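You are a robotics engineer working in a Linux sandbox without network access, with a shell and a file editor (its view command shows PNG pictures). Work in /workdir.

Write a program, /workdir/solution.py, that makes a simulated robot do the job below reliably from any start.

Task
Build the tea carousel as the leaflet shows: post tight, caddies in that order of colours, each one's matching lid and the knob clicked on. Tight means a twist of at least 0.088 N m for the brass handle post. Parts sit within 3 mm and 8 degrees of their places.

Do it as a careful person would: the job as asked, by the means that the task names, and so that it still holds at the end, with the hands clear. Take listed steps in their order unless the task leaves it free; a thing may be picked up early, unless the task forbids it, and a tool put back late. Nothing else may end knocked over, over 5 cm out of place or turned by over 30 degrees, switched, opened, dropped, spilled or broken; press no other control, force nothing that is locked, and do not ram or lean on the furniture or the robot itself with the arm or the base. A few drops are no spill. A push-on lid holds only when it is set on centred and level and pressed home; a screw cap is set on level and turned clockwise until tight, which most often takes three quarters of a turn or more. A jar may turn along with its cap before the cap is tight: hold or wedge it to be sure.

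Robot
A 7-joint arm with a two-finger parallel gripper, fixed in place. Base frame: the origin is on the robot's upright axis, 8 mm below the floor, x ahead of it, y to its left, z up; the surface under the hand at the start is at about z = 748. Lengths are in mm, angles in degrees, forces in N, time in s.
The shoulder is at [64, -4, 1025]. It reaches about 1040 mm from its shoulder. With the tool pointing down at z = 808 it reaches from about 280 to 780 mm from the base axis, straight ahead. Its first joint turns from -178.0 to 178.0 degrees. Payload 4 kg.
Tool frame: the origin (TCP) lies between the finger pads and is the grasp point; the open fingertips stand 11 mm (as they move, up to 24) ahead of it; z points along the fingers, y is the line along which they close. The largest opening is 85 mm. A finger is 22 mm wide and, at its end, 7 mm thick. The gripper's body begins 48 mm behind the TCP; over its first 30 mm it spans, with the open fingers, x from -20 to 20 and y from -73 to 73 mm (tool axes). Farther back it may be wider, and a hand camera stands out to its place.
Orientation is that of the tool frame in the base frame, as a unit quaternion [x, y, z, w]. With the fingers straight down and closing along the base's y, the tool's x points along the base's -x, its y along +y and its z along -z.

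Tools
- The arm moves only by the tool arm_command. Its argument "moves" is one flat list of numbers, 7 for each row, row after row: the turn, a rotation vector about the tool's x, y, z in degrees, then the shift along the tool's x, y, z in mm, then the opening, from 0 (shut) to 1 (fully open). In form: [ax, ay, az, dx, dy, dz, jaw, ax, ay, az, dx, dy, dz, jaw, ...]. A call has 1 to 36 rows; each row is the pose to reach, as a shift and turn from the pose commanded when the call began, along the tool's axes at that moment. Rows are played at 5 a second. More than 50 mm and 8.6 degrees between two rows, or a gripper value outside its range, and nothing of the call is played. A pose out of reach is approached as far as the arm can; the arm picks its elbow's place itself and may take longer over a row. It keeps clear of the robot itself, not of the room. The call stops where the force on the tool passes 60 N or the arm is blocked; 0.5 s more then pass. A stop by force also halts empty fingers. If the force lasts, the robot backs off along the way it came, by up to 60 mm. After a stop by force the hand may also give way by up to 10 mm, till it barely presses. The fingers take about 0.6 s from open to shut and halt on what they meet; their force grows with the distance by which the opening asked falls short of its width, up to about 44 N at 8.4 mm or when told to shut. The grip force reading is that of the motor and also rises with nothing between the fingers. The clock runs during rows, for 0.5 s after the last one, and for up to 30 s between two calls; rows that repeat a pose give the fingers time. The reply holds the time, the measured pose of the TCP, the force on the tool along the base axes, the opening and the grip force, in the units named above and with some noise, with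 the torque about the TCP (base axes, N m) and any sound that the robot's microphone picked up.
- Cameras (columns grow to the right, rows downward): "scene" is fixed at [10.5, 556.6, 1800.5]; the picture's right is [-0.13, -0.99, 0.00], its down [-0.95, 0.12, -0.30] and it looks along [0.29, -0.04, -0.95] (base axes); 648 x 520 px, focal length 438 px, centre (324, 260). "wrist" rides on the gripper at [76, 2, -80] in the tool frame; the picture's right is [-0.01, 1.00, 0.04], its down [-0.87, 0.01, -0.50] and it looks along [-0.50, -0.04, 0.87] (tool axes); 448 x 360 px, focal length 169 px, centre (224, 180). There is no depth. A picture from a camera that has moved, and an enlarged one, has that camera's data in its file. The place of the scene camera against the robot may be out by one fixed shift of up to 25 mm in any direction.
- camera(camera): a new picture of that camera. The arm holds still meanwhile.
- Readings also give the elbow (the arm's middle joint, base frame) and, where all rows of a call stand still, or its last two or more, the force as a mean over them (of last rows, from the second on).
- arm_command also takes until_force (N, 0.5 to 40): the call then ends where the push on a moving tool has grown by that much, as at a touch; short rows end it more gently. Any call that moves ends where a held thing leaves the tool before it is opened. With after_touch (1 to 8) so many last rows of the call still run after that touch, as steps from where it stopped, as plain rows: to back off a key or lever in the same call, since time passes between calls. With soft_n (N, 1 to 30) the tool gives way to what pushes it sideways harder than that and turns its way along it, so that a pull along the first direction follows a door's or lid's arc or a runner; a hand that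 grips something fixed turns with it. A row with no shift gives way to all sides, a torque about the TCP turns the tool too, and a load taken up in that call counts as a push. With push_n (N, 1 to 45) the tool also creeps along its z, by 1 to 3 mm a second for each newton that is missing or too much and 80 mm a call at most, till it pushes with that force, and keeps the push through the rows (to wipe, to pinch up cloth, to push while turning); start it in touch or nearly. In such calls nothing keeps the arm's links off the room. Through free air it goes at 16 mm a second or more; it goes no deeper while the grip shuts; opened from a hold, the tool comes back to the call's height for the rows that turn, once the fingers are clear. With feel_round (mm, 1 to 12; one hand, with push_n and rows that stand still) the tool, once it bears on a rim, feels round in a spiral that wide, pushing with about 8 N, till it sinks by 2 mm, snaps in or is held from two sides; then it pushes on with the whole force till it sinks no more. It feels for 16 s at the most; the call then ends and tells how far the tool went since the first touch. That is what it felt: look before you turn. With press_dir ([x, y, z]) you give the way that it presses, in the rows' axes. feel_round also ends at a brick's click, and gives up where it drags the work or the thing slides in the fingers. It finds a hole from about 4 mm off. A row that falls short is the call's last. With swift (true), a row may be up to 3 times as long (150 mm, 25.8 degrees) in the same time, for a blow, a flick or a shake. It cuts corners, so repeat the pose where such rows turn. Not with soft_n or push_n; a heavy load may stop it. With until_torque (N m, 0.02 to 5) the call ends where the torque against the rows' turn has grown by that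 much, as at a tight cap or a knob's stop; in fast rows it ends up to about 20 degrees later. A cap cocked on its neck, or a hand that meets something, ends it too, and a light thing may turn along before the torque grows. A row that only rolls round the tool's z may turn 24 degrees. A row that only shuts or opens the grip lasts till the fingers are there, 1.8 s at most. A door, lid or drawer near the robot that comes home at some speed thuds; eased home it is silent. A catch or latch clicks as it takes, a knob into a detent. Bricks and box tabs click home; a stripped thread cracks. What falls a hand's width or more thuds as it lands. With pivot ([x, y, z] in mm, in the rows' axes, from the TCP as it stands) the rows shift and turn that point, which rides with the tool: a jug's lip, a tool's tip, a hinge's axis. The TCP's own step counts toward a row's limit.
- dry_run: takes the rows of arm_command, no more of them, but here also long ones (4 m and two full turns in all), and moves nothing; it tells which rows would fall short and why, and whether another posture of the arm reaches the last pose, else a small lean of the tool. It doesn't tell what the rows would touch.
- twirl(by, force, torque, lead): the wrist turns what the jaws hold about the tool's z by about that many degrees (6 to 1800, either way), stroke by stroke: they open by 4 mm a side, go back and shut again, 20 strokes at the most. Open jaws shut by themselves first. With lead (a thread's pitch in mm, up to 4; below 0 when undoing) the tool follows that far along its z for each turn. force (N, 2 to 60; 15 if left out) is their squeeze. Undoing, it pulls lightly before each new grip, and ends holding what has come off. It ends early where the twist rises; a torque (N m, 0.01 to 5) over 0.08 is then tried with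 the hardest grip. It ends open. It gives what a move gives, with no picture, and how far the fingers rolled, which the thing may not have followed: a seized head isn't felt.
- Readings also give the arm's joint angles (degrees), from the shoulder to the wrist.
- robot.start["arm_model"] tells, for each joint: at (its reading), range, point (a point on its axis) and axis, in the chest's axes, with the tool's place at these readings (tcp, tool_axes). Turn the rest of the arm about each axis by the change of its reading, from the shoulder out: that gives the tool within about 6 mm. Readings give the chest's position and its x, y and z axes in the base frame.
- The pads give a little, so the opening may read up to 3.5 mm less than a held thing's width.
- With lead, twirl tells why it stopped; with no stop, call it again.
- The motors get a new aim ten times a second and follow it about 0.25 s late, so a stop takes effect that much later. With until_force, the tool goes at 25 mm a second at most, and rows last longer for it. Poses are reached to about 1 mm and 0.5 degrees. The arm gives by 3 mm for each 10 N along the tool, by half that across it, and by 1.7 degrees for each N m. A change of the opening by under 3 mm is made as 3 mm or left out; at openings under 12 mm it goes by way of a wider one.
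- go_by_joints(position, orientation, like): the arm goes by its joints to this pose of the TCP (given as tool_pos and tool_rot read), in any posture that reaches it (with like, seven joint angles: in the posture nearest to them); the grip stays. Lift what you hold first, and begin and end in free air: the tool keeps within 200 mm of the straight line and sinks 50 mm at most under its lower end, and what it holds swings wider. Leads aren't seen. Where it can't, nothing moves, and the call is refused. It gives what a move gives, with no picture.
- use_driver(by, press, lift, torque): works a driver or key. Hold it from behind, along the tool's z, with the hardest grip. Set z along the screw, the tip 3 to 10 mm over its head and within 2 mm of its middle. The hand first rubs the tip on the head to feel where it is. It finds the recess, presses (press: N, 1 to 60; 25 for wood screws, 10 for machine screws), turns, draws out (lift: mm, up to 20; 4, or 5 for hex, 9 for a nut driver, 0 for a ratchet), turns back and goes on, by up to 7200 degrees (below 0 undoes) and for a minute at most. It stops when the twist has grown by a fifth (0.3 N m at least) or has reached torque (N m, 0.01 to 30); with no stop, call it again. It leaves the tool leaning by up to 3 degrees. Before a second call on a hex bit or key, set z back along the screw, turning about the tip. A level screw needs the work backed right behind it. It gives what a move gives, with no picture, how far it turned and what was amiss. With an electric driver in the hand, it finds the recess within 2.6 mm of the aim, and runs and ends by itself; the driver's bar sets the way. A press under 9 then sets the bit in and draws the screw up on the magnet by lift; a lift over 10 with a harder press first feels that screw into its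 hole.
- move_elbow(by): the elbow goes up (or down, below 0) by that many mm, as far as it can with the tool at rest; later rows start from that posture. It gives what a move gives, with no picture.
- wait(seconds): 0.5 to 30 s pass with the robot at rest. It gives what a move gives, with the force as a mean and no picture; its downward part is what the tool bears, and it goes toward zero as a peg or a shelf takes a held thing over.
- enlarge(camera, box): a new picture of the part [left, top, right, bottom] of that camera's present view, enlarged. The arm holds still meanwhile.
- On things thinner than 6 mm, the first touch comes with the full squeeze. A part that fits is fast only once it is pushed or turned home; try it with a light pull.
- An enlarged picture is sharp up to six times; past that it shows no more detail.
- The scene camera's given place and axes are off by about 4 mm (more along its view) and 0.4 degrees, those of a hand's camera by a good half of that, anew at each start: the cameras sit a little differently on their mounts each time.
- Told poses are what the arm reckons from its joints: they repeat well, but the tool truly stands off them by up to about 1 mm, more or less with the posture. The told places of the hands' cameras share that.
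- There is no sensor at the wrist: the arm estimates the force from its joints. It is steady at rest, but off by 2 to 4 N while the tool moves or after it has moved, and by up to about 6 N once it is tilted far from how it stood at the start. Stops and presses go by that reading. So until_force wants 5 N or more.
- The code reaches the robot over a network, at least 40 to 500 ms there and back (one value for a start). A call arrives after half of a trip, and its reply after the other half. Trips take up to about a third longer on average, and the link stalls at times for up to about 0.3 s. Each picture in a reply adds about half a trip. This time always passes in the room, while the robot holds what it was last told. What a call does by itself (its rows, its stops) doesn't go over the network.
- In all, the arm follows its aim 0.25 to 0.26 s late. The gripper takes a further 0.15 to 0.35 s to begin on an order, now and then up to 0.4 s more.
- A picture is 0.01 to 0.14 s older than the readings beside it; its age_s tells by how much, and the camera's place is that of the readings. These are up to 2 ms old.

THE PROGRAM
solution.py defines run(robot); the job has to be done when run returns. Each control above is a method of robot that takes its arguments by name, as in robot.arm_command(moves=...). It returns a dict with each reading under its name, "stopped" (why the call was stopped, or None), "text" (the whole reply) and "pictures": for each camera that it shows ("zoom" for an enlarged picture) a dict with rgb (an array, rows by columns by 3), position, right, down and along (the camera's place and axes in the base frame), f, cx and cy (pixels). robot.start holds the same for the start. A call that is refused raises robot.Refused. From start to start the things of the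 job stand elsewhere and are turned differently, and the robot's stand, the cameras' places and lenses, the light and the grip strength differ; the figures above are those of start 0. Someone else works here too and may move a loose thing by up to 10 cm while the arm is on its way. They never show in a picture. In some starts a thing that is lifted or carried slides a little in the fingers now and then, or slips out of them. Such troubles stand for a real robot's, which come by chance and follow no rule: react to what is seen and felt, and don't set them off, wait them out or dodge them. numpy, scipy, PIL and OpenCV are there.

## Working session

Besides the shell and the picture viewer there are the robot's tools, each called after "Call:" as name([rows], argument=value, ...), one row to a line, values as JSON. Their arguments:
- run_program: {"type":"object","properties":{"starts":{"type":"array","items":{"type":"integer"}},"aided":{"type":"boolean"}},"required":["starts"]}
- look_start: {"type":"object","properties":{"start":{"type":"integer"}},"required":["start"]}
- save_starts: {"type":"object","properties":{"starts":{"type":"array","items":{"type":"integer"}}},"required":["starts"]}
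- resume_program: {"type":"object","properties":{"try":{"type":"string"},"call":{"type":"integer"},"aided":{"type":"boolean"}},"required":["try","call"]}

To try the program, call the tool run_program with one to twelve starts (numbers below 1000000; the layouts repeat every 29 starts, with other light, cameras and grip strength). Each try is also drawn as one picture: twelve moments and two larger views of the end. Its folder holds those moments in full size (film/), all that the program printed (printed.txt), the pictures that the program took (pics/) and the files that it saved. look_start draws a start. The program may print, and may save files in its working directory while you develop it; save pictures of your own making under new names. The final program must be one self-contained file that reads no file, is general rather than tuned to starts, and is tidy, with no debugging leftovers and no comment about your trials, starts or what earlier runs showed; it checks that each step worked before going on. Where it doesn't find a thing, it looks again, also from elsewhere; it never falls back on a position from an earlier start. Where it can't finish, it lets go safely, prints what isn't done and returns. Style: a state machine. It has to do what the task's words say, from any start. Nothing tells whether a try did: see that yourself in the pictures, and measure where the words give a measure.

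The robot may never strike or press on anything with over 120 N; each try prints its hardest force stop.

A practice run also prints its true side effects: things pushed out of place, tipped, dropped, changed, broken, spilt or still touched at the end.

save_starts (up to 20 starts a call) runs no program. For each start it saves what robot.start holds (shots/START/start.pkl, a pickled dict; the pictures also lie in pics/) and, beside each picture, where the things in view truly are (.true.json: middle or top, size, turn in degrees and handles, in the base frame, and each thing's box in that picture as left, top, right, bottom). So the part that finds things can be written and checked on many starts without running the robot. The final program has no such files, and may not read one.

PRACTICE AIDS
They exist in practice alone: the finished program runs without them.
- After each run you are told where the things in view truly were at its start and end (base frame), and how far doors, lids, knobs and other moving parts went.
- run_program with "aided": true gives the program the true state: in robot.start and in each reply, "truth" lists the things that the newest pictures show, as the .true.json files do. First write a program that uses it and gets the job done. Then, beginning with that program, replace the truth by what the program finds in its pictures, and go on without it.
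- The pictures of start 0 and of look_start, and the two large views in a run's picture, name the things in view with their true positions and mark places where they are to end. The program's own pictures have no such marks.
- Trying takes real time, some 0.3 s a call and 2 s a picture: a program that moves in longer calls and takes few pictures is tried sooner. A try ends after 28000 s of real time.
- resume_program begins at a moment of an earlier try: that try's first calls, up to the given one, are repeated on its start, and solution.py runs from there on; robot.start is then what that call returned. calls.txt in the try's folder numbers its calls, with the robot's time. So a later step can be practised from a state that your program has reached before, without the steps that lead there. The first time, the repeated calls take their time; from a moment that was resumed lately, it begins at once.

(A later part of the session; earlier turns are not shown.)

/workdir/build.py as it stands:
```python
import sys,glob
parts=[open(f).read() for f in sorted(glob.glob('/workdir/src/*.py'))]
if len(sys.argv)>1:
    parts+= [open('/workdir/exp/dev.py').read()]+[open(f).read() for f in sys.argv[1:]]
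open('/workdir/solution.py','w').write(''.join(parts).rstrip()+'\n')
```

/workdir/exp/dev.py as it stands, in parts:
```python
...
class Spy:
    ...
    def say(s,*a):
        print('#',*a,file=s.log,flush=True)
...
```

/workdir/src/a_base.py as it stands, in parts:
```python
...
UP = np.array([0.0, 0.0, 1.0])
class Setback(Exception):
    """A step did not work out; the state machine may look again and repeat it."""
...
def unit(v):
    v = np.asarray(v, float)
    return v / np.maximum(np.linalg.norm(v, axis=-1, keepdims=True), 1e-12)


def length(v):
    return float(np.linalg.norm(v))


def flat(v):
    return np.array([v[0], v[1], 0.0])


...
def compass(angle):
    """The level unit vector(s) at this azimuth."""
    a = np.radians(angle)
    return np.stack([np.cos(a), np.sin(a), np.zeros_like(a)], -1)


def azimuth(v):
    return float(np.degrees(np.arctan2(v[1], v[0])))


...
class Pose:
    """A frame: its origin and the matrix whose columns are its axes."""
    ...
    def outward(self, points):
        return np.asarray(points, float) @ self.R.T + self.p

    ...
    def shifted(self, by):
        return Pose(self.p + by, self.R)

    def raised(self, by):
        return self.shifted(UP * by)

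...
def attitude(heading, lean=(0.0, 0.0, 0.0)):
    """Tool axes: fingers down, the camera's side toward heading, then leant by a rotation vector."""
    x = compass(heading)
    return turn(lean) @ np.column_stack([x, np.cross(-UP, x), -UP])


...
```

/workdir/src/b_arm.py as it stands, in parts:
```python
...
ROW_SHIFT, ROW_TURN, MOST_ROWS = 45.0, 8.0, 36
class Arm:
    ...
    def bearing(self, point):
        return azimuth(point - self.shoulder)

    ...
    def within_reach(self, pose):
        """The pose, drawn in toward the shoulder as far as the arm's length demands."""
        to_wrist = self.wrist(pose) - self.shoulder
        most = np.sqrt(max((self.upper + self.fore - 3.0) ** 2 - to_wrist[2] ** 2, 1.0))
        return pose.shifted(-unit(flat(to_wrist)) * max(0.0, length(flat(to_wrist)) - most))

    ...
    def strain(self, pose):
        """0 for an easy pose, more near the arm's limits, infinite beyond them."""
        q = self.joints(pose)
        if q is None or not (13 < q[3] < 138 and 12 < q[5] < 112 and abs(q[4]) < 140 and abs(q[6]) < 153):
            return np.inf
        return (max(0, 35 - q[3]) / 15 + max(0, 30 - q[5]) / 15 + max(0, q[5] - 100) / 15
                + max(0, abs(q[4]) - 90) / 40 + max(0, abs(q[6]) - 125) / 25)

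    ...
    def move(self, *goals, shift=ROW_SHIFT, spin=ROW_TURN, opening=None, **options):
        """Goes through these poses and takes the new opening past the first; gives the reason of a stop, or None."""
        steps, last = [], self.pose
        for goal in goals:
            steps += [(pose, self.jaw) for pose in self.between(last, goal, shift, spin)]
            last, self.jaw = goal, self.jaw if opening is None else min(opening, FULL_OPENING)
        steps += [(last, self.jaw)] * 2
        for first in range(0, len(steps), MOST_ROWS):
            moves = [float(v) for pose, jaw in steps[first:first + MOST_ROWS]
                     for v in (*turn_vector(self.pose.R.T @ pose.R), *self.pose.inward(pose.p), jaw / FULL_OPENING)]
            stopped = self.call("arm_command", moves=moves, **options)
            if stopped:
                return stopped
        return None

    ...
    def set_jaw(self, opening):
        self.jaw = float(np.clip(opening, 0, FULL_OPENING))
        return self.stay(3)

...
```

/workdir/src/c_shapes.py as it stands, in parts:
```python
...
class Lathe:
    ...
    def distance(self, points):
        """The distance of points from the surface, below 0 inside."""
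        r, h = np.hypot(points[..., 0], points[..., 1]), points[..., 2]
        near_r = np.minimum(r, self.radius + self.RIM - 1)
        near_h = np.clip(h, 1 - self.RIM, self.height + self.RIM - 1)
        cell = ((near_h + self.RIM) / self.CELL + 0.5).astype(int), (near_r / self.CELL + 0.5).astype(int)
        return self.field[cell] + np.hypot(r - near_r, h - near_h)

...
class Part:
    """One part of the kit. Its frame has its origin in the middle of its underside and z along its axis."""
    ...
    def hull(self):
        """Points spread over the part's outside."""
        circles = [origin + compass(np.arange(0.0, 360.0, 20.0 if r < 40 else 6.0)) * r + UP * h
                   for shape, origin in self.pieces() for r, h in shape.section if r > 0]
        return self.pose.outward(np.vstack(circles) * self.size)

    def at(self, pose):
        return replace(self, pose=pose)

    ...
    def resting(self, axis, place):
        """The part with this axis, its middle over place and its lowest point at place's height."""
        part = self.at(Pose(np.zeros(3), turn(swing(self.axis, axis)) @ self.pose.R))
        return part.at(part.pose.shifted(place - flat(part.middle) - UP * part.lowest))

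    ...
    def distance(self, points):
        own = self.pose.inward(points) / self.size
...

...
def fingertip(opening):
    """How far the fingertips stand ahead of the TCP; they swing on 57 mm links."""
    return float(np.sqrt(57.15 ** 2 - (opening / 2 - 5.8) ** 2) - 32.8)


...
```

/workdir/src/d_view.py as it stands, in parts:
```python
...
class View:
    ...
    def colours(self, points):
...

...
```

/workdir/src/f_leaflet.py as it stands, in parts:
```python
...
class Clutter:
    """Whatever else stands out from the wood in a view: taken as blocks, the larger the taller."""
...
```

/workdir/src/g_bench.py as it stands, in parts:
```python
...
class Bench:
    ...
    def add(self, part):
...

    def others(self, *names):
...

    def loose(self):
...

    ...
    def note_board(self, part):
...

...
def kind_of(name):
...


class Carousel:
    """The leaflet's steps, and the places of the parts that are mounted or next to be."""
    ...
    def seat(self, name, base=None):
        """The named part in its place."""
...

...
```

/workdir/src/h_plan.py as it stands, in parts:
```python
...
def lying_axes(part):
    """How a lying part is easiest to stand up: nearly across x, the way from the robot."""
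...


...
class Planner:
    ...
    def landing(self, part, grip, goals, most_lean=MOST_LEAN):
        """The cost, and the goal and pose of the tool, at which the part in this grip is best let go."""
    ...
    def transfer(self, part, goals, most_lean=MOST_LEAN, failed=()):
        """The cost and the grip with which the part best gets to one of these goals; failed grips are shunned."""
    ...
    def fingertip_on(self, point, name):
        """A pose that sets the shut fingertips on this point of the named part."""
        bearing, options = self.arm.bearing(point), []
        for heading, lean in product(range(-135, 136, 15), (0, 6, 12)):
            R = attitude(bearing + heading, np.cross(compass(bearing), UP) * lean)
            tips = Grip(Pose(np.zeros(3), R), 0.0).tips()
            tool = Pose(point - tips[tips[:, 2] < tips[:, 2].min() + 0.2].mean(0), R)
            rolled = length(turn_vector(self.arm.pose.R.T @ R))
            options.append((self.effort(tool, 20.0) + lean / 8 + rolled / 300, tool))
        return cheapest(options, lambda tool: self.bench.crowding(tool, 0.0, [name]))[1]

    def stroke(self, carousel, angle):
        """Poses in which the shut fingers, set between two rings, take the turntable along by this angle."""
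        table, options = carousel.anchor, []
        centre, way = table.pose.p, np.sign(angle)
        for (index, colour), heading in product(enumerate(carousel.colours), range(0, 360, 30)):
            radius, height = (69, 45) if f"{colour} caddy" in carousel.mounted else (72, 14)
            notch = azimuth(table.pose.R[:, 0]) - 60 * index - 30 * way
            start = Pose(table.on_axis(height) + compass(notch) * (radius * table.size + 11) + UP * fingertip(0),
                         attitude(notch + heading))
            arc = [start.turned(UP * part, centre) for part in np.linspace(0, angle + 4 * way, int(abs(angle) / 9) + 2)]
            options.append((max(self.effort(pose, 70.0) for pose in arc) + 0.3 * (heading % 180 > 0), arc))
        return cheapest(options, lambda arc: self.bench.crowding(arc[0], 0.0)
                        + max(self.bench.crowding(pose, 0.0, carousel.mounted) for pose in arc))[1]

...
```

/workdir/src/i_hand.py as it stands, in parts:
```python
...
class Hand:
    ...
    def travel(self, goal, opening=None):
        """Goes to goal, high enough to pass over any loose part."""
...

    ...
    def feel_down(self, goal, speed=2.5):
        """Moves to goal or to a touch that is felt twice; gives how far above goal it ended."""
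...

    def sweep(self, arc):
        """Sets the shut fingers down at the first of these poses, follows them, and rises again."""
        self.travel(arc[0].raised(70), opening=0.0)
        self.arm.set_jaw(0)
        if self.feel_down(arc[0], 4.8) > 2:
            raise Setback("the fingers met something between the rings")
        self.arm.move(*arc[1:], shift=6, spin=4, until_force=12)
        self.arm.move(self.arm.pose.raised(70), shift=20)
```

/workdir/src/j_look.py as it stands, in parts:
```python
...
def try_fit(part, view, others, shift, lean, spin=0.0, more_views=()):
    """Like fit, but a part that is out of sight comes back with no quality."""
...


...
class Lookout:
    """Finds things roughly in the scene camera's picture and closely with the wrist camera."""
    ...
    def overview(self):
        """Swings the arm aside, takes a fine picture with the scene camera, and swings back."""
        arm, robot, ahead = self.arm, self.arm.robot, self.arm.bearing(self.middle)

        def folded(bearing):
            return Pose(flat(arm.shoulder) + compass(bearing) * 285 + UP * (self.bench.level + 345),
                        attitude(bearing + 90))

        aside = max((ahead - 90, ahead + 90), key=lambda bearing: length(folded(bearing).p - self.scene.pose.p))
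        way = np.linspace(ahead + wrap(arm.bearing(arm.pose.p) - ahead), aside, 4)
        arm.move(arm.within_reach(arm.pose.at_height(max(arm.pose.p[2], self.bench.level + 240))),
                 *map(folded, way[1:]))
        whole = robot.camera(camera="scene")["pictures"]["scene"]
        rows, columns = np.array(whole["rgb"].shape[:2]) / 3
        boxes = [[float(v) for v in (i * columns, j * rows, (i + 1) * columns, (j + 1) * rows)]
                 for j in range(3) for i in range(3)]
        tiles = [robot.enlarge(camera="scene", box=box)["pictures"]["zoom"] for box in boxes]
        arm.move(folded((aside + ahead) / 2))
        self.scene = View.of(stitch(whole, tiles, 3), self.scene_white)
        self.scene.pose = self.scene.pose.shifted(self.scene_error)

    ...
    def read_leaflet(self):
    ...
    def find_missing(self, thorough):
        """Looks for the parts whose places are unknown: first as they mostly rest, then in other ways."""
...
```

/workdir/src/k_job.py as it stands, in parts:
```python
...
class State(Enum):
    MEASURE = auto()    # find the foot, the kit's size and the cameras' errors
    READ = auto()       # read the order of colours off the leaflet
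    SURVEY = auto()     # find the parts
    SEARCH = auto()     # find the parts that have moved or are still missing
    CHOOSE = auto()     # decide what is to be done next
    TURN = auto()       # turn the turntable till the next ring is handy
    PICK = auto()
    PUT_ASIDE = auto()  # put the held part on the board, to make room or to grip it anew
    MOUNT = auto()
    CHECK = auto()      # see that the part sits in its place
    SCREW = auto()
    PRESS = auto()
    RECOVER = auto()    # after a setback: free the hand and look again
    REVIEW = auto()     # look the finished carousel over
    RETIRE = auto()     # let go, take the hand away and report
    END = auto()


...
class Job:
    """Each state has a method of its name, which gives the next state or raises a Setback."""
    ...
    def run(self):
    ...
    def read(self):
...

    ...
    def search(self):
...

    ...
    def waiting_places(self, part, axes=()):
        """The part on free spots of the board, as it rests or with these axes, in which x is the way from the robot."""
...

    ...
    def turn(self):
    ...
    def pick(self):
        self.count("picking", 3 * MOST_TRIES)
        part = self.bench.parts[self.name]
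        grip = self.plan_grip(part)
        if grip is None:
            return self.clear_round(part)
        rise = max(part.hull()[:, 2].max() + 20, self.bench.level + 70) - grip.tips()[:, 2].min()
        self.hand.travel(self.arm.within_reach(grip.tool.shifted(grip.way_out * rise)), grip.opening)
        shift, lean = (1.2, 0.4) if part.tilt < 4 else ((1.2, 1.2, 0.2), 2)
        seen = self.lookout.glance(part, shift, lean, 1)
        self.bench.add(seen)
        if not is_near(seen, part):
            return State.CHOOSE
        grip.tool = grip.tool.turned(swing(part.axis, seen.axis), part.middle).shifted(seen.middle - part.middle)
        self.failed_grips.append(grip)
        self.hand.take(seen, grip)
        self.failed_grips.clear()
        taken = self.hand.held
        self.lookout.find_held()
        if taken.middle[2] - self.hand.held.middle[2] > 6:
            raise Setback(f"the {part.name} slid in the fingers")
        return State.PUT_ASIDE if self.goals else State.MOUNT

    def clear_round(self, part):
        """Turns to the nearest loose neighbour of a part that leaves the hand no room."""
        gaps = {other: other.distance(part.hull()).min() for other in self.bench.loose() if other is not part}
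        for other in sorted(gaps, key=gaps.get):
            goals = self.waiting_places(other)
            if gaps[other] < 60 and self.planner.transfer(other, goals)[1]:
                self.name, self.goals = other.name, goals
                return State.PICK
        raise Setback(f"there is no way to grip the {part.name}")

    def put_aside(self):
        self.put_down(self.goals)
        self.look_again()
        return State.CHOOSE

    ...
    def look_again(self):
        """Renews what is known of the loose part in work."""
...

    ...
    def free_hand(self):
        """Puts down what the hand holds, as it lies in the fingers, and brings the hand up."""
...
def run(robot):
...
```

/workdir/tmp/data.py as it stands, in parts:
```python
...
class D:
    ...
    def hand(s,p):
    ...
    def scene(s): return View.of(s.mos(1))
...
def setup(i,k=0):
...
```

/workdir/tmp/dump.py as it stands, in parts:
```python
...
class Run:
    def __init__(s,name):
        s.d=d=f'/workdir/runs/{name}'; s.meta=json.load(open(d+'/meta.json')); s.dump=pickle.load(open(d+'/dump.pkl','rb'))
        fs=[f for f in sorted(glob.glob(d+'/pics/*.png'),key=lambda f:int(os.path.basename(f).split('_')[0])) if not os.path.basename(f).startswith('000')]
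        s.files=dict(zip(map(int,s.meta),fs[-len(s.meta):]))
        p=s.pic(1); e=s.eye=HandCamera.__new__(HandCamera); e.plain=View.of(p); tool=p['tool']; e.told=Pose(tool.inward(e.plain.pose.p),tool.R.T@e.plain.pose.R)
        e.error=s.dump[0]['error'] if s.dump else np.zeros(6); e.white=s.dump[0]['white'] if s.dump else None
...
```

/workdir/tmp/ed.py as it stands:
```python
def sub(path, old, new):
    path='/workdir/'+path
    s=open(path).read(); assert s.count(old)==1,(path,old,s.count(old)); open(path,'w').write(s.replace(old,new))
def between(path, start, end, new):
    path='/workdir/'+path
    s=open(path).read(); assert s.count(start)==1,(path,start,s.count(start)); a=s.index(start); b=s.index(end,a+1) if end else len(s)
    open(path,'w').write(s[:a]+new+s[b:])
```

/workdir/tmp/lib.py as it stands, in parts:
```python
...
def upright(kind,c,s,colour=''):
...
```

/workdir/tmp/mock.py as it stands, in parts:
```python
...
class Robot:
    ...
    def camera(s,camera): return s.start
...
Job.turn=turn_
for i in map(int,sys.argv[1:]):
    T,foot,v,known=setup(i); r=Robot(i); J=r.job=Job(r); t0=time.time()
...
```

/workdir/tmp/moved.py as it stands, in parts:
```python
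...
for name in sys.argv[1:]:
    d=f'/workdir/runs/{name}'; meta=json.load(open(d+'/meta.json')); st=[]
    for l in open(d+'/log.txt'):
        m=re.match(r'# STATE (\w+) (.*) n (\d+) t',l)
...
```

```bash
cd /workdir && export OMP_NUM_THREADS=1; cat > tmp/mock2.py <<'E'
# dropped-part scenarios for the planner
src=open('/workdir/tmp/mock.py').read(); exec(src[:src.index('for i in map(int')])
for i in map(int,sys.argv[1:]):
  rng=np.random.default_rng(i); T,foot,v,known0=setup(i)
  for kind,tilt,where in [('caddy',90,'leaf'),('caddy',90,'leaf'),('caddy',90,'table'),('caddy',90,'next'),('lid',180,''),('caddy',180,''),('knob',90,''),('lid',0,'leaf'),('lid',0,'table')]:
    r=Robot(i); J=r.job=Job(r); known=list(known0)
    def measure():
        global target
        L=J.lookout; L.scene=v; B=J.bench; L.middle,L.size,B.level=foot.pose.p,foot.size,foot.pose.p[2]; B.add(foot); B.note_board(foot)
        C=J.carousel=Carousel(B,L.read_leaflet())
        for n,t in T.items():
            if n not in [k.name for k in known]: known.append(upright(kind_of(n),t['centre'],foot.size,n.rpartition(' ')[0]))
        for k in known[1:]:
            if k.tilt<8 and T.get(k.name,{'tilt':0})['tilt']<4: k=k.resting(UP,flat(k.middle)+UP*(foot.pose.p[2]-8.7*(k.lowest<foot.pose.p[2]-4.5)))
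            B.add(k); B.note_board(k)
        B.clutter=Clutter(v,L.middle-UP*9,[B.leaflet,*B.others()])
        target=next(n for n in C.steps if kind_of(n)==kind)
        for n in C.steps[:C.steps.index(target)]: B.add(C.seat(n)); C.mounted.append(n); J.done.append(n)
        p=B.parts[target]; ax=turn(compass(rng.uniform(0,360))*tilt)@UP; place=flat(p.middle)+UP*p.lowest
        if where=='leaf':
            F=B.leaflet; ax=F.pose.R[:,0] if tilt==90 else ax; out=unit(flat(F.pose.R[:,2])); place=F.pose.outward([rng.uniform(.2,1)*F.width,0,0])+out*60; thing=F
        elif where:
            thing=C.anchor if where=='table' else [o for o in B.loose() if o.kind=='caddy' and o is not p][0]
            out=np.cross(ax,UP) if tilt==90 else compass(rng.uniform(0,360)); place=flat(thing.middle)+UP*B.level+out*130
        p=p.resting(ax,place)
        while where and min(thing.distance(p.hull()).min(),B.parts['foot'].distance(p.hull()).min())>.6: p=p.at(p.pose.shifted(-out*.5))
        B.add(p); print('r',round(length(flat(p.middle-J.arm.shoulder))),end=' '); return State.CHOOSE
    J.measure=measure; J.search=lambda:State.END; J.tick_off=lambda:(print('DONE',end=' '),State.END)[1]
    print('==',i,kind,tilt,where,end=': '); J.run(); print('bad',r.bad,flush=True)
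E
(timeout 560 python3 tmp/mock2.py 8 2 > tmp/o1 2>&1 &  timeout 560 python3 tmp/mock2.py 3 12 > tmp/o2 2>&1; wait); cat tmp/o1 tmp/o2 | cut -c1-250
```

```text
== 8 caddy 90 leaf: r 781 redCAD90 inf/inf/6.7/3.8 l15 aside, redCAD90 inf/3.8/2.0 l38 aside, redCAD 2.0, DONE bad 0
== 8 caddy 90 leaf: r 797 redCAD90 inf/inf/7.2/3.8 l23 aside, redCAD90 inf/3.8/2.0 l38 aside, redCAD 2.0, DONE bad 0
== 8 caddy 90 table: r 666 redCAD90 inf/inf/5.9/3.7 aside, redCAD90 inf/3.7/2.0 l52 aside, redCAD 2.0, DONE bad 0
== 8 caddy 90 next: r 595 redCAD90 inf/inf/5.9/3.7 aside, redCAD90 inf/3.7/2.0 l52 aside, redCAD 2.0, DONE bad 0
== 8 lid 180 : r 442 T -30, redLID180 inf/inf/6.9/11.8 l37 aside, redLID90 inf/11.8/3.5/1.4/11.8 l54 aside, redLID 3.5, DONE bad 0
== 8 caddy 180 : r 789 redCAD180 inf/inf/6.5/4.0 l45 aside, redCAD90 inf/4.0/2.0 l37 aside, redCAD 2.0, DONE bad 1
== 8 knob 90 : r 637 KNO90 inf/4.4/2.0/1.8/4.5 l38 aside, KNO 2.0, DONE bad 0
== 8 lid 0 leaf: r 860 T -30, redLID 7.0/5.5/3.5 l30, DONE bad 0
== 8 lid 0 table: r 724 T -30, redLID inf/inf, Setback in PICK (red lid): there is no way to grip the red lid
bad 0
== 2 caddy 90 leaf: r 833 greCAD90 inf/inf/7.1/4.6 l30 aside, greCAD90 inf/4.6/2.0/1.3/3.7 l38 7s aside, greCAD 2.0, DONE bad 0
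== 2 caddy 90 leaf: r 877 greCAD90 inf/inf/8.0/3.7 l45 aside, greCAD90 inf/3.7/2.0 l45 aside, greCAD 2.0, DONE bad 0
== 2 caddy 90 table: r 771 greCAD90 inf/inf/inf, Setback in PICK (green caddy): there is no way to grip the green caddy
bad 0
== 2 caddy 90 next: r 609 greCAD90 inf/inf/5.7/3.7 7s aside, greCAD90 inf/3.7/2.0 l45 aside, greCAD 2.0, DONE bad 0
== 2 lid 180 : r 395 T -40, greLID180 inf/inf/6.9/15.9 l45 aside, greLID90 inf/15.9/4.0/1.8/11.3 l8 aside, greLID90 inf/11.3/4.0/1.5/11.3 l52 aside, greLID 4.0, DONE bad 0
== 2 caddy 180 : r 456 greCAD180 inf/inf/7.5/4.1 l52 aside, greCAD90 inf/4.1/2.0/1.4/3.7 l45 7s aside, greCAD 2.0, DONE bad 0
== 2 knob 90 : r 655 KNO90 inf/4.6/2.6/1.9/4.4 l38 aside, KNO 2.6 l8, DONE bad 0
== 2 lid 0 leaf: r 773 T -40, greLID inf/inf, Setback in PICK (green lid): there is no way to grip the green lid
bad 0
== 2 lid 0 table: r 692 T -40, greLID inf/inf, Setback in PICK (green lid): there is no way to grip the green lid
bad 0
== 3 caddy 90 leaf: r 819 greCAD90 inf/inf/6.7/4.0 l30 aside, greCAD90 inf/4.0/2.0/1.3/3.7 l38 8s aside, greCAD 2.0, DONE bad 0
== 3 caddy 90 leaf: r 774 greCAD90 inf/inf/6.3/4.0 l15 aside, greCAD90 inf/4.0/2.0/1.3/3.7 l37 8s aside, greCAD 2.0, DONE bad 0
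== 3 caddy 90 table: r 565 greCAD90 inf/inf/6.3/3.7 l8 7s aside, greCAD90 inf/3.7/2.0 l52 aside, greCAD 2.0, DONE bad 0
== 3 caddy 90 next: r 517 greCAD90 inf/inf/6.2/3.7 l8 aside, greCAD90 inf/3.7/2.0 l52 aside, greCAD 2.0, DONE bad 0
== 3 lid 180 : r 571 greLID180 inf/inf/7.8/11.7 l52 aside, greLID90 inf/11.7/3.8/1.5/12.5 l52 aside, greLID 3.8, DONE bad 0
== 3 caddy 180 : r 770 greCAD180 inf/inf/11.7/4.0 l53 aside, greCAD90 inf/4.0/2.0/1.3/3.7 l38 8s aside, greCAD 2.0, DONE bad 2
== 3 knob 90 : r 636 KNO90 inf/6.8/2.0/1.9/4.4 aside, KNO90 inf/4.4/2.0/1.9/4.4 l45 aside, KNO 2.0, DONE bad 0
== 3 lid 0 leaf: r 788 greLID 6.5/4.5/3.8 l15 aside, greLID 3.8, DONE bad 0
== 3 lid 0 table: r 662 greLID inf/inf, Setback in PICK (green lid): there is no way to grip the green lid
bad 0
== 12 caddy 90 leaf: r 751 redCAD90 inf/inf/6.2/5.9 l15 aside, redCAD90 inf/5.9/2.0/1.3/3.7 8s aside, redCAD90 inf/3.7/2.0 l45 aside, redCAD 2.0, DONE bad 0
== 12 caddy 90 leaf: r 794 redCAD90 inf/inf/6.3/5.9 l23 aside, redCAD90 inf/5.9/2.0/1.3/3.7 7s aside, redCAD90 inf/3.7/2.0 l45 aside, redCAD 2.0, DONE bad 0
== 12 caddy 90 table: r 528 redCAD90 inf/inf/5.9/3.7 aside, redCAD90 inf/3.7/2.0 l45 aside, redCAD 2.0, DONE bad 0
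== 12 caddy 90 next: r 468 redCAD90 inf/inf/6.0/5.9 7s aside, redCAD90 inf/5.9/2.0/1.3/3.7 8s aside, redCAD90 inf/3.7/2.0 l45 aside, redCAD 2.0, DONE bad 0
== 12 lid 180 : r 499 redLID180 inf/inf/7.3/inf l53 aside, redLID90 inf/inf/1.5/12.3 aside, redLID90 inf/12.3/3.6/1.5/12.3 l38 aside, redLID 3.6, DONE bad 0
== 12 caddy 180 : r 644 redCAD180 inf/inf/7.6/3.7 l53 aside, redCAD90 inf/3.7/2.0 l45 aside, redCAD 2.0, DONE bad 17
== 12 knob 90 : r 541 KNO90 inf/4.9/2.0/2.2/4.4 l38 aside, KNO 2.0, DONE bad 0
== 12 lid 0 leaf: r 806 redLID 5.6/3.9/3.6 l23, DONE bad 0
== 12 lid 0 table: r 664 redLID inf/inf, Setback in PICK (red lid): there is no way to grip the red lid
bad 0
```

```bash
cd /workdir && export OMP_NUM_THREADS=1; cat > tmp/e.py <<'E'
exec(open('/workdir/tmp/ed.py').read())
sub('src/k_job.py','            return self.clear_round(part)\n','            return State.FREE\n')
between('src/k_job.py','    def clear_round(self, part):','    def put_aside','''    def free(self):
        """Turns to the part's nearest loose neighbour or, with none to be moved, drags the part into more room."""
        part = self.bench.parts[self.name]
        gaps = {other: other.distance(part.hull()).min() for other in self.bench.loose() if other is not part}
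        for other in sorted(gaps, key=gaps.get):
            if gaps[other] < 50 and self.planner.transfer(other, self.waiting_places(other))[1]:
                self.name, self.goals = other.name, self.waiting_places(other)
                return State.PICK
        stroke = self.planner.drag(part, self.site)
        if stroke is None:
            raise Setback(f"there is no way to get at the {part.name}")
        self.hand.sweep(stroke)
        self.bench.add(part.at(part.pose.shifted((stroke[-1].p - stroke[0].p) / 2)))
        self.look_again()
        return State.CHOOSE

''')
sub('src/k_job.py','''    PICK = auto()
''','''    PICK = auto()
    FREE = auto()       # make room round a part that cannot be gripped
''')
sub('src/h_plan.py','product(range(-135, 136, 15), (0, 6, 12)):','product(range(-135, 136, 15), (0, 6, 12, 22, 32)):')
sub('src/h_plan.py','''    def stroke(self, carousel, angle):''','''    def drag(self, part, site):
        """Poses in which the shut fingertips, pressing lightly on a part, slide it into more room near site."""
        hull = part.hull()
        top = flat(part.middle) + UP * (hull[:, 2].max() - 3)

        def crampedness(way):
            room = sum(self.bench.gaps(hull + way * far, [part.name]).min() for far in (5, 20, 40))
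            return 0.2 * length(flat(part.middle + way * 40 - site)) - room

        for way in sorted(compass(np.arange(0.0, 360.0, 30.0)), key=crampedness)[:3]:
            tool = self.fingertip_on(top + way * 0.8 * part.radius * (part.height < part.radius), part.name)
            if tool:
                return [tool, tool.shifted(way * 40)]
        return None

    def stroke(self, carousel, angle):''')
between('src/i_hand.py','    def sweep(self, arc):',None,'''    def sweep(self, poses):
        """Sets the shut fingers down at the first of these poses, follows them, and rises again."""
        arm = self.arm
        self.travel(arm.within_reach(poses[0].raised(70)), opening=0.0)
        arm.set_jaw(0)
        if self.feel_down(poses[0], 4.8) > 6:
            raise Setback("the fingers met something on the way down")
        arm.move(*poses, shift=6, spin=4, until_force=14)
        arm.move(arm.within_reach(arm.pose.raised(70)), shift=20)

''')
E
python3 tmp/e.py
cat > tmp/mkres.py <<'E'
# usage: mkres.py run_start call [extra exp files]  -> dev solution that restores the job's state
import sys,pickle,re,subprocess,numpy as np
d='/workdir/runs/'+sys.argv[1]; n=int(sys.argv[2]); r=[x for x in pickle.load(open(d+'/dump.pkl','rb')) if x['n']<=n][-1]
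name=[l for l in open(d+'/log.txt') if l.startswith('# STATE') and int(l.split(' n ')[1].split()[0])<=n][-1]; name=' '.join(name.split(' n ')[0].split()[3:])
cols=re.search('above: (.*)',open(d+'/printed.txt').read()).group(1).split(', ')
S=dict(error=r['error'].tolist(),white=r['white'].tolist(),level=r['level'],name=name,cols=cols,bench=[(k,p.tolist(),R.tolist(),float(s),c) for k,p,R,s,c,q in r['bench']+[r['res'] or r['guess']]])
open('/workdir/exp/state.py','w').write('\nSAVED='+repr(S)+'''
def restore(J):
    S=SAVED; B=J.bench; L=J.lookout; J.eye.error=np.array(S['error']); J.eye.white=np.array(S['white']); B.level=S['level']
    for k,p,R,s,c in S['bench']: q=Part(k,Pose(np.array(p),np.array(R)),s,c); B.add(q); B.note_board(q)
    C=J.carousel=Carousel(B,S['cols']); J.name=S['name']; J.done=C.steps[:C.steps.index(J.name)]; B.mounted+=J.done
    f=B.parts['foot']; L.middle,L.size,J.site=f.pose.p,f.size,f.pose.p
    B.note_board(f.at(f.pose.shifted(compass(J.arm.bearing(f.pose.p)+80)*190)))
    L.overview(); a=C.anchor
    seen=max((try_fit(a.at(a.pose.shifted([x,y,0])),L.scene,(),(8,8,20),.3) for x,y in product((-15,0,15),repeat=2)),key=evidence); seen=try_fit(seen,L.scene,(),(3,3,12),.3)
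    L.scene_error=a.pose.p-seen.pose.p; L.scene.pose=L.scene.pose.shifted(L.scene_error); print(L.read_leaflet(),L.scene_error)
    L.find_missing(False); return PREPARE(J)
Job.measure=restore
def PREPARE(J): return State.CHOOSE
def DEV_STOP(J,st): return SAVED['name'] in J.done or sum(v for k,v in J.tries.items() if isinstance(k,str))>=5
''')
subprocess.run(['python3','build.py','exp/full.py','exp/state.py',*sys.argv[3:]]); print(name)
E
sed -i "s/for kind,tilt,where in \[.*\]:/for kind,tilt,where in [('caddy',90,'table'),('lid',0,'leaf'),('lid',0,'table'),('lid',0,'table')]:/" tmp/mock2.py; sed -i "s/^for i in map(int,sys.argv\[1:\]):/fr=Job.free\ndef free(s): print('FREE',end=' '); return fr(s)\nJob.free=free\nfor i in map(int,sys.argv[1:]):/" tmp/mock2.py
(timeout 560 python3 tmp/mock2.py 8 2 > tmp/o1 2>&1 &  timeout 560 python3 tmp/mock2.py 3 12 > tmp/o2 2>&1; wait); cat tmp/o1 tmp/o2 | cut -c1-250; python3 tmp/mkres.py 016_start8 439; sed -n '438,441p' runs/016_start8/calls.txt | cut -c1-100
```

```text
== 8 caddy 90 table: r 583 redCAD90 inf/inf/6.4/3.7 aside, redCAD90 inf/3.7/2.0 l52 aside, redCAD 2.0, DONE bad 0
== 8 lid 0 leaf: r 847 T -30, redLID 6.6/5.1/3.5 l30, DONE bad 0
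== 8 lid 0 table: r 615 T -30, redLID inf/inf, FREE redLID 4.5/2.6/3.5, DONE bad 0
== 8 lid 0 table: r 620 T -30, redLID inf/inf, FREE redLID 4.4/2.5/3.5, DONE bad 0
== 2 caddy 90 table: r 586 greCAD90 inf/inf/6.4/4.6 l15 7s aside, greCAD90 inf/4.6/2.0/1.3/3.7 l37 8s aside, greCAD 2.0, DONE bad 0
== 2 lid 0 leaf: r 731 T -40, greLID 5.7/3.6/4.0 l15, DONE bad 0
== 2 lid 0 table: r 609 T -40, greLID inf/inf, FREE greLID 5.1/2.9/4.0 l8, DONE bad 0
== 2 lid 0 table: r 768 T -40, greLID inf/inf, FREE greLID inf/inf, FREE greLID inf/inf, FREE greLID 11.6/9.5/4.0 l23 aside, greLID 4.0, DONE bad 2
== 3 caddy 90 table: r 569 greCAD90 inf/inf/6.2/3.7 l8 7s aside, greCAD90 inf/3.7/2.0 l52 aside, greCAD 2.0, DONE bad 0
== 3 lid 0 leaf: r 744 greLID 5.9/3.8/3.8 l15 aside, greLID 3.8, DONE bad 0
== 3 lid 0 table: r 719 greLID inf/inf, FREE greLID 5.9/3.9/3.8 l8, DONE bad 2
== 3 lid 0 table: r 635 greLID inf/inf, FREE greLID 4.8/2.6/3.8, DONE bad 0
== 12 caddy 90 table: r 476 redCAD90 inf/inf/6.8/3.7 l8 8s aside, redCAD90 inf/3.7/2.0 l45 aside, redCAD 2.0, DONE bad 0
== 12 lid 0 leaf: r 783 redLID 5.6/3.7/3.6 l15, DONE bad 0
== 12 lid 0 table: r 632 redLID inf/inf, FREE redLID 4.6/2.6/3.6, DONE bad 0
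== 12 lid 0 table: r 483 redLID inf/inf, FREE redLID 5.6/3.7/3.6 l8, DONE bad 0
red caddy
438 1008.7 s enlarge
439 1011.3 s arm_command
440 1016.8 s arm_command
441 1018.1 s arm_command
```

Call:
resume_program(try="016_start8", call=439, aided=true)

```text
start 8: the program crashed; ended at 1012 s after 1 calls; force stops 0; side effects: none; picture: runs/017_start8/film.png
truly, at the start (base frame, mm): marble carousel foot middle [404.0, 528.0, 792.0], turned -67.0 degrees; steel bearing middle [124.0, 699.0, 753.0], turned 127.0 degrees; wooden turntable middle [282.0, 732.0, 771.0], turned -65.0 degrees; green tea caddy middle [524.0, 566.0, 779.0], turned 177.0 degrees; yellow tea caddy middle [460.0, 434.0, 779.0], turned -17.0 degrees; red tea caddy middle [693.0, 473.0, 762.0], turned 128.0 degrees; blue tea caddy middle [538.0, 120.0, 770.0], turned 169.0 degrees; white tea caddy middle [769.0, 289.0, 762.0], turned 40.0 degrees; black tea caddy middle [579.0, 353.0, 779.0], turned 98.0 degrees; brass handle post middle [340.0, 451.0, 761.0], turned -47.0 degrees; wooden knob middle [169.0, 626.0, 764.0], turned 50.0 degrees; green caddy lid middle [396.0, 281.0, 757.0], turned -166.0 degrees; yellow caddy lid middle [572.0, 468.0, 757.0], turned 176.0 degrees; red caddy lid middle [467.0, 172.0, 757.0], turned -166.0 degrees; blue caddy lid middle [339.0, 354.0, 757.0], turned -149.0 degrees; white caddy lid middle [644.0, 256.0, 755.0], turned -43.0 degrees
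truly, at the end (base frame, mm): wooden turntable middle [406.0, 529.0, 799.0], turned 41.0 degrees; green tea caddy middle [525.0, 566.0, 779.0], turned 177.0 degrees; yellow tea caddy middle [229.0, 544.0, 779.0], turned -48.0 degrees; red tea caddy middle [487.0, 723.0, 762.0], turned 34.0 degrees; blue tea caddy middle [538.0, 120.0, 770.0], turned 169.0 degrees; white tea caddy middle [769.0, 289.0, 762.0], turned 40.0 degrees; black tea caddy middle [579.0, 353.0, 779.0], turned 98.0 degrees; brass handle post middle [407.0, 529.0, 863.0], turned 10.0 degrees; wooden knob middle [407.0, 529.0, 909.0], turned 46.0 degrees; green caddy lid middle [396.0, 282.0, 757.0], turned -166.0 degrees; yellow caddy lid middle [573.0, 469.0, 757.0], turned 176.0 degrees; red caddy lid middle [467.0, 172.0, 757.0], turned -166.0 degrees; blue caddy lid middle [339.0, 355.0, 757.0], turned -149.0 degrees; white caddy lid middle [644.0, 256.0, 754.0], turned -43.0 degrees; black caddy lid middle [491.0, 336.0, 757.0], turned -143.0 degrees; peg middle [616.0, 65.0, 747.0], turned -13.0 degrees
Traceback (most recent call last):
  File "solution.py", line 2320, in run
    robot=Spy(robot); say=robot.say; J=Job(robot); dump=[]; t0=time.time()
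                                       ~~~^^^^^^^
  File "solution.py", line 1940, in __init__
    self.lookout = Lookout(self.hand, self.eye)
                   ~~~~~~~^^^^^^^^^^^^^^^^^^^^^
  File "solution.py", line 1625, in __init__
    self.scene = View.of(self.arm.robot.start["pictures"]["scene"])
                         ~~~~~~~~~~~~~~~~~~~~~~~~~~~~~~~~^^^^^^^^^
KeyError: 'scene'
```

```bash
cd /workdir && python3 - <<'E'
s=open('tmp/mkres.py').read()
s=s.replace("Job.measure=restore\n","Job.measure=restore\n_li=Lookout.__init__\ndef _init(s,hand,eye): hand.arm.robot.start['pictures']=hand.arm.robot.camera(camera='scene')['pictures']; _li(s,hand,eye)\nLookout.__init__=_init\n")
open('tmp/mkres.py','w').write(s)
E
python3 tmp/mkres.py 016_start8 439
```

```text
red caddy
```

Call:
resume_program(try="016_start8", call=439, aided=true)

```text
start 8: the program ran to its end; ended at 1162 s after 68 calls; force stops 0; side effects: none; picture: runs/018_start8/film.png
truly, at the start (base frame, mm): marble carousel foot middle [404.0, 528.0, 792.0], turned -67.0 degrees; steel bearing middle [124.0, 699.0, 753.0], turned 127.0 degrees; wooden turntable middle [282.0, 732.0, 771.0], turned -65.0 degrees; green tea caddy middle [524.0, 566.0, 779.0], turned 177.0 degrees; yellow tea caddy middle [460.0, 434.0, 779.0], turned -17.0 degrees; red tea caddy middle [693.0, 473.0, 762.0], turned 128.0 degrees; blue tea caddy middle [538.0, 120.0, 770.0], turned 169.0 degrees; white tea caddy middle [769.0, 289.0, 762.0], turned 40.0 degrees; black tea caddy middle [579.0, 353.0, 779.0], turned 98.0 degrees; brass handle post middle [340.0, 451.0, 761.0], turned -47.0 degrees; wooden knob middle [169.0, 626.0, 764.0], turned 50.0 degrees; green caddy lid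 middle [396.0, 281.0, 757.0], turned -166.0 degrees; yellow caddy lid middle [572.0, 468.0, 757.0], turned 176.0 degrees; red caddy lid middle [467.0, 172.0, 757.0], turned -166.0 degrees; blue caddy lid middle [339.0, 354.0, 757.0], turned -149.0 degrees; white caddy lid middle [644.0, 256.0, 755.0], turned -43.0 degrees
truly, at the end (base frame, mm): wooden turntable middle [406.0, 529.0, 799.0], turned 41.0 degrees; green tea caddy middle [525.0, 566.0, 779.0], turned 177.0 degrees; yellow tea caddy middle [229.0, 544.0, 779.0], turned -48.0 degrees; red tea caddy middle [347.0, 549.0, 815.0], turned 91.0 degrees; white tea caddy middle [769.0, 289.0, 762.0], turned 40.0 degrees; black tea caddy middle [579.0, 353.0, 779.0], turned 98.0 degrees; brass handle post middle [407.0, 529.0, 863.0], turned 10.0 degrees; wooden knob middle [407.0, 529.0, 909.0], turned 46.0 degrees; green caddy lid middle [396.0, 282.0, 757.0], turned -166.0 degrees; yellow caddy lid middle [573.0, 469.0, 757.0], turned 176.0 degrees; red caddy lid middle [467.0, 172.0, 757.0], turned -166.0 degrees; blue caddy lid middle [339.0, 355.0, 757.0], turned -149.0 degrees; black caddy lid middle [491.0, 336.0, 757.0], turned -143.0 degrees; tea carousel board middle [394.0, 513.0, 744.0], turned -52.0 degrees; tea carousel leaflet middle [578.0, 790.0, 873.0], turned -56.0 degrees
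['red', 'yellow', 'green', 'black', 'white', 'blue'] [24.16305197 -1.70466997  0.7002418 ]
Not done: yellow caddy, green caddy, black caddy, white caddy, blue caddy, red lid, yellow lid, green lid, black lid, white lid, blue lid
```

```bash
cd /workdir && tmp/say 016_start5 'STATE (PICK|TURN) red lid' ; cat > exp/lids.py <<'E'

def PREPARE(J):
    B=J.bench; C=J.carousel; say=J.robot.say; a,b,c=[x+' lid' for x in C.colours[:3]]
    def carry(name,goals):
        for _ in range(4):
            J.name=name; J.goals=goals(B.parts[name]); st=J.pick()
            if st is State.PUT_ASIDE: return J.put_aside()
    try:
        carry(a,lambda p:J.waiting_places(p,lying_axes(p))); carry(a,lambda p:J.waiting_places(p,[-UP]))
    except Setback as e: say('PREP',e); J.free_hand()
    try:
        f=B.parts['foot']; p=B.parts[b]
        out=max(compass(J.arm.bearing(f.pose.p)+np.arange(90,271,15.)),key=lambda o:B.gaps(p.resting(UP,f.pose.p+o*140).hull(),[b]+B.mounted).min())
        carry(b,lambda p:[p.resting(UP,f.pose.p+out*128)]); p=B.parts[b]
        tool=Pose(p.pose.p+out*42+UP*(5+fingertip(0)),attitude(azimuth(out)+(180 if J.arm.strain(Pose(p.pose.p+UP*30,attitude(azimuth(out))))==np.inf else 0)))
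        J.hand.sweep([tool,tool.shifted(-out*44)])
    except Setback as e: say('PREP',e); J.free_hand()
    J.name=c; J.goals=[]; J.pick(); s=C.seat(a); s2=C.seat(b); t=J.planner.landing(J.hand.held,J.hand.grip,[s])[1][1]
    J.hand.travel(t.shifted((s2.pose.p-s.pose.p)*.42+UP*40)); J.arm.set_jaw(70); J.arm.set_jaw(0)
    say('PREPARED'); return State.RECOVER
def DEV_STOP(J,st): return J.carousel and J.carousel.colours[2]+' lid' in J.done or sum(v for k,v in J.tries.items() if isinstance(k,str))>=7
E
python3 tmp/mkres.py 016_start5 $(tmp/say 016_start5 'STATE PICK red lid' | head -1 | awk '{print $5}') exp/lids.py
```

```text
TURN red lid n 402 t 906.5 real 1425
PICK red lid n 409 t 935.2 real 1488
red lid
```

Call:
resume_program(try="016_start5", call=409, aided=true)

```text
start 5: the program ran to its end; ended at 995 s after 41 calls; force stops 0; side effects: none; picture: runs/019_start5/film.png
truly, at the start (base frame, mm): marble carousel foot middle [348.0, 578.0, 790.0], turned -180.0 degrees; steel bearing middle [-18.0, 654.0, 754.0], turned -159.0 degrees; wooden turntable middle [151.0, 712.0, 770.0], turned 136.0 degrees; green tea caddy middle [597.0, 297.0, 769.0], turned -100.0 degrees; yellow tea caddy middle [598.0, 429.0, 778.0], turned 59.0 degrees; red tea caddy middle [514.0, 484.0, 778.0], turned 114.0 degrees; blue tea caddy middle [415.0, 340.0, 778.0], turned 101.0 degrees; white tea caddy middle [435.0, 490.0, 778.0], turned 0.0 degrees; black tea caddy middle [652.0, 368.0, 769.0], turned -44.0 degrees; brass handle post middle [88.0, 561.0, 761.0], turned -2.0 degrees; wooden knob middle [107.0, 469.0, 764.0], turned -54.0 degrees; green caddy lid middle [411.0, 213.0, 757.0], turned -119.0 degrees; yellow caddy lid middle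 [312.0, 285.0, 757.0], turned 177.0 degrees; red caddy lid middle [378.0, 406.0, 757.0], turned 146.0 degrees; blue caddy lid middle [218.0, 391.0, 757.0], turned 91.0 degrees; white caddy lid middle [524.0, 211.0, 748.0], turned -11.0 degrees
truly, at the end (base frame, mm): wooden turntable middle [348.0, 575.0, 796.0], turned 154.0 degrees; green tea caddy middle [397.0, 608.0, 811.0], turned 177.0 degrees; yellow tea caddy middle [345.0, 633.0, 811.0], turned 11.0 degrees; red tea caddy middle [297.0, 601.0, 811.0], turned 132.0 degrees; blue tea caddy middle [301.0, 543.0, 811.0], turned -164.0 degrees; white tea caddy middle [353.0, 518.0, 811.0], turned -62.0 degrees; black tea caddy middle [401.0, 550.0, 811.0], turned 177.0 degrees; brass handle post middle [348.0, 574.0, 855.0], turned 56.0 degrees; wooden knob middle [348.0, 574.0, 898.0], turned -89.0 degrees; green caddy lid middle [411.0, 213.0, 757.0], turned -119.0 degrees; yellow caddy lid middle [312.0, 285.0, 757.0], turned 177.0 degrees; red caddy lid middle [378.0, 406.0, 757.0], turned 146.0 degrees; blue caddy lid middle [219.0, 391.0, 757.0], turned 91.0 degrees; white caddy lid middle [524.0, 211.0, 748.0], turned -11.0 degrees; black caddy lid middle [268.0, 322.0, 757.0], turned 40.0 degrees; tea carousel board middle [264.0, 519.0, 745.0], turned -42.0 degrees
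Setback in MEASURE (red lid): row 1 steps farther than a row can; nothing moved
Traceback (most recent call last):
  File "solution.py", line 2356, in run
    try: J.run()
         ~~~~~^^
  File "solution.py", line 1954, in run
    state = getattr(self, state.name.lower())()
  File "solution.py", line 2352, in g
    try: return f()
                ~^^
  File "solution.py", line 1981, in search
    self.lookout.find_missing(thorough=self.vain_searches > 0)
    ~~~~~~~~~~~~~~~~~~~~~~~~~^^^^^^^^^^^^^^^^^^^^^^^^^^^^^^^^^
  File "solution.py", line 1820, in find_missing
    self.bench.clutter = Clutter(self.scene, self.middle - UP * BOARD_THICKNESS,
                         ~~~~~~~^^^^^^^^^^^^^^^^^^^^^^^^^^^^^^^^^^^^^^^^^^^^^^^^
  File "solution.py", line 998, in __init__
    known = ndimage.binary_dilation(silhouettes(view, explained, places), iterations=3)
                                    ~~~~~~~~~~~^^^^^^^^^^^^^^^^^^^^^^^^^
  File "solution.py", line 727, in silhouettes
    cells = (view.ground(view.project(thing.hull()), corner[2]) - corner)[:, :2] / step
                                      ^^^^^^^^^^
AttributeError: 'NoneType' object has no attribute 'hull'
```

```bash
cd /workdir && head -8 runs/019_start5/log.txt | cut -c1-300; grep -c REFUSED runs/01[568]*/log.txt | grep -v ':0'; tmp/calls 016_start5 408 410 200
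```

```text
1 camera {'camera': 'wrist'}
2 camera {'camera': 'scene'}
# STATE MEASURE foot n 2 t 935.4 real 0
3 arm_c {'moves': 36} t 944.6 p [-44.2, 257.2, 1094.6] F [1.6, -0.2, 0.4] M [0.09, 0.22, -0.03] w 85.3 0.0 q [32, 25, -111, 101, 24, 89, 57] ["out of reach, approached as far as the arm can: row 34 (row 34: the arm would meet the robot's body; short by 5.0 mm and 1.0 degrees)"]
4 arm_command REFUSED row 1 steps farther than a row can; nothing moved
# STATE RECOVER red lid n 4 t 944.6 real 4
5 arm_c {'moves': 4} t 946.3 p [-43.5, 257.4, 1094.7] F [0.84, -0.19, 0.68] M [0.11, 0.11, -0.02] w 85.3 0.1 q [32, 26, -111, 101, 24, 89, 56] 
6 arm_c {'moves': 3} t 947.6 p [-43.5, 257.4, 1094.7] F [0.84, -0.18, 0.71] M [0.1, 0.14, -0.02] w 85.3 0.1 q [32, 26, -111, 101, 24, 89, 56] 
408 m16} t 935.2 p [378.3,531.9,966.2] F [0.09,-1.09,-1.38] Mz 0.04 w 85.3 0.0 q [53,38,-10,69,6,62,-89] 
410 m29} t 944.6 p [377.1,407.1,842.6] F [0.61,-0.78,0.27] Mz 0.2 w 56.0 0.2 q [23,51,-52,88,43,62,65] 
```

```bash
cd /workdir && grep -H "out of reach" runs/01[568]*/log.txt | sed -e 's/F \[.*w /w /' -e 's/out of reach, approached as far as the arm can//' | cut -c6-260 | head -30; for i in 0 1 2 3 4 5 6 7 8 9 10 11 12 13 15; do python3 -c "
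import json;d=json.load(open('/workdir/shots/$i/pics/000_scene.json'));print($i,[round(x) for x in d['position']],end='; ')"; done
```

```text
015_start1/log.txt:533 arm_c {'moves': 4} t 1060.5 p [-36.3, 265.2, 1103.8] w 2: the arm would meet the robot's body; short by 13.0 mm and 3.0 degrees)"]
015_start6/log.txt:320 arm_c {'moves': 7} t 772.8 p [-30.2, 249.9, 878.0] w 3: the arm would meet the robot's body; short by 22.0 mm and 3.0 degrees)"]
015_start6/log.txt:321 arm_c {'moves': 5} t 773.8 p [-30.2, 250.2, 877.9] w 1: the arm would meet the robot's body; short by 9.0 mm and 1.0 degrees)"]
016_start5/log.txt:2 arm_c {'moves': 21} t 5.8 p [-45.3, 257.0, 1092.9] w 12: the arm would meet the robot's body; short by 16.0 mm and 3.0 degrees)"]
016_start5/log.txt:61 arm_c {'moves': 35} t 139.2 p [-48.2, 259.8, 1095.3] w 27: the arm would meet the robot's body; short by 37.0 mm and 7.0 degrees)"]
0 [10, 557, 1800]; 1 [355, 38, 1823]; 2 [-191, 905, 1538]; 3 [63, 299, 1759]; 4 [252, 382, 1799]; 5 [388, 113, 1730]; 6 [73, 583, 1770]; 7 [-117, 389, 1747]; 8 [116, 476, 1779]; 9 [-34, 501, 1811]; 10 [99, 497, 1804]; 11 [243, 280, 1762]; 12 [78, 156, 2083]; 13 [353, -53, 1750]; 15 [95, 446, 1845]; 
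```

View /workdir/runs/016_start5/film.png

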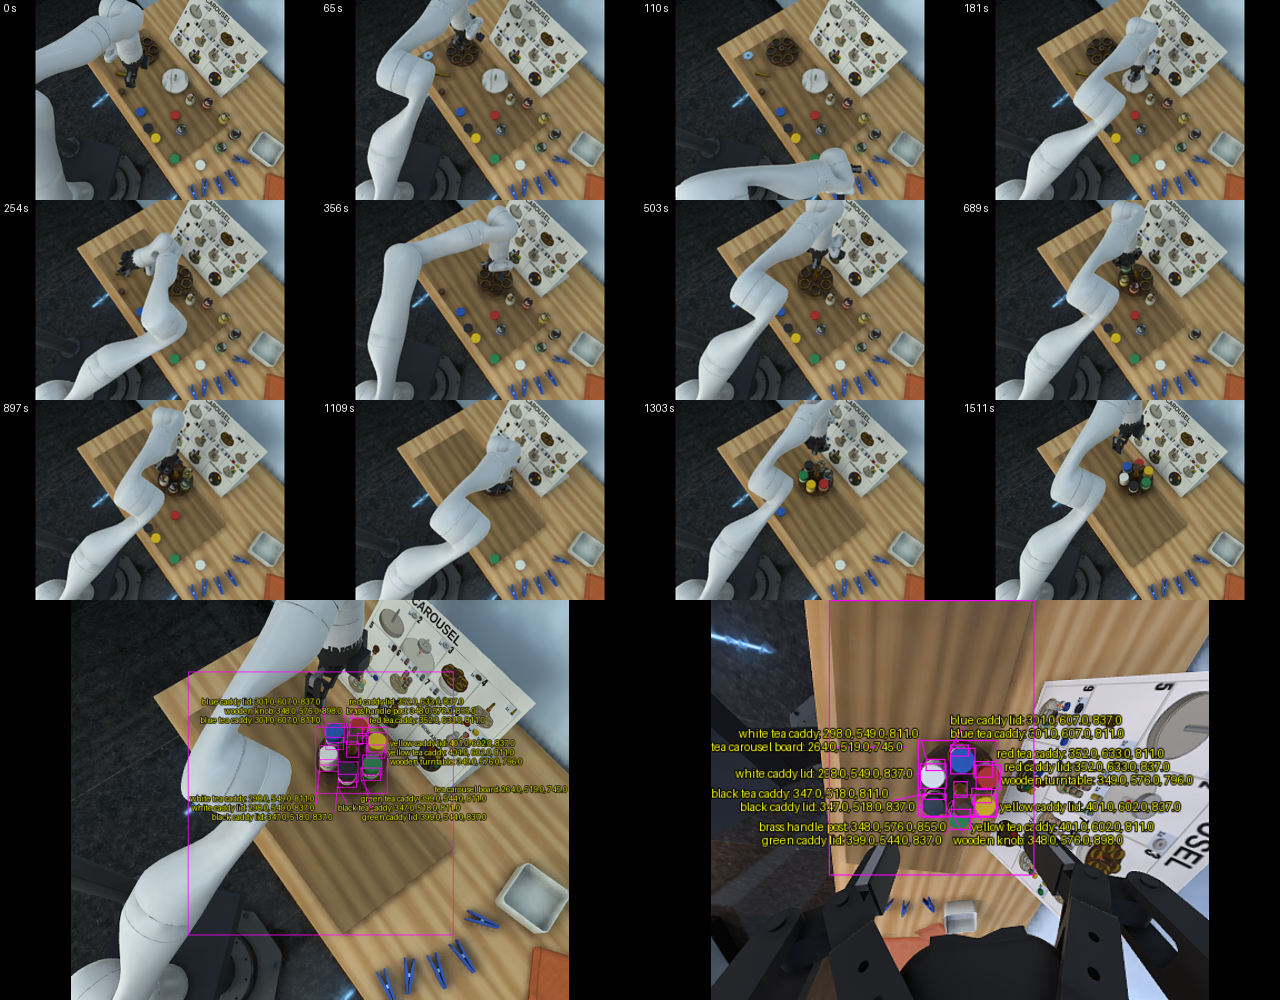

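```bash
cd /workdir && cat > tmp/e.py <<'E'
exec(open('/workdir/tmp/ed.py').read())
sub('src/j_look.py','''aside = max((ahead - 90, ahead + 90), key=lambda bearing: length(folded(bearing).p - self.scene.pose.p))''','''aside = min(ahead - 90, ahead + 90, key=abs)''')
sub('src/b_arm.py','for first in range(0, len(steps), MOST_ROWS):','for first in range(0, len(steps) - 1, MOST_ROWS - 1):')
E
python3 tmp/e.py; python3 tmp/mkres.py 016_start5 409 exp/lids.py
```

```text
red lid
```

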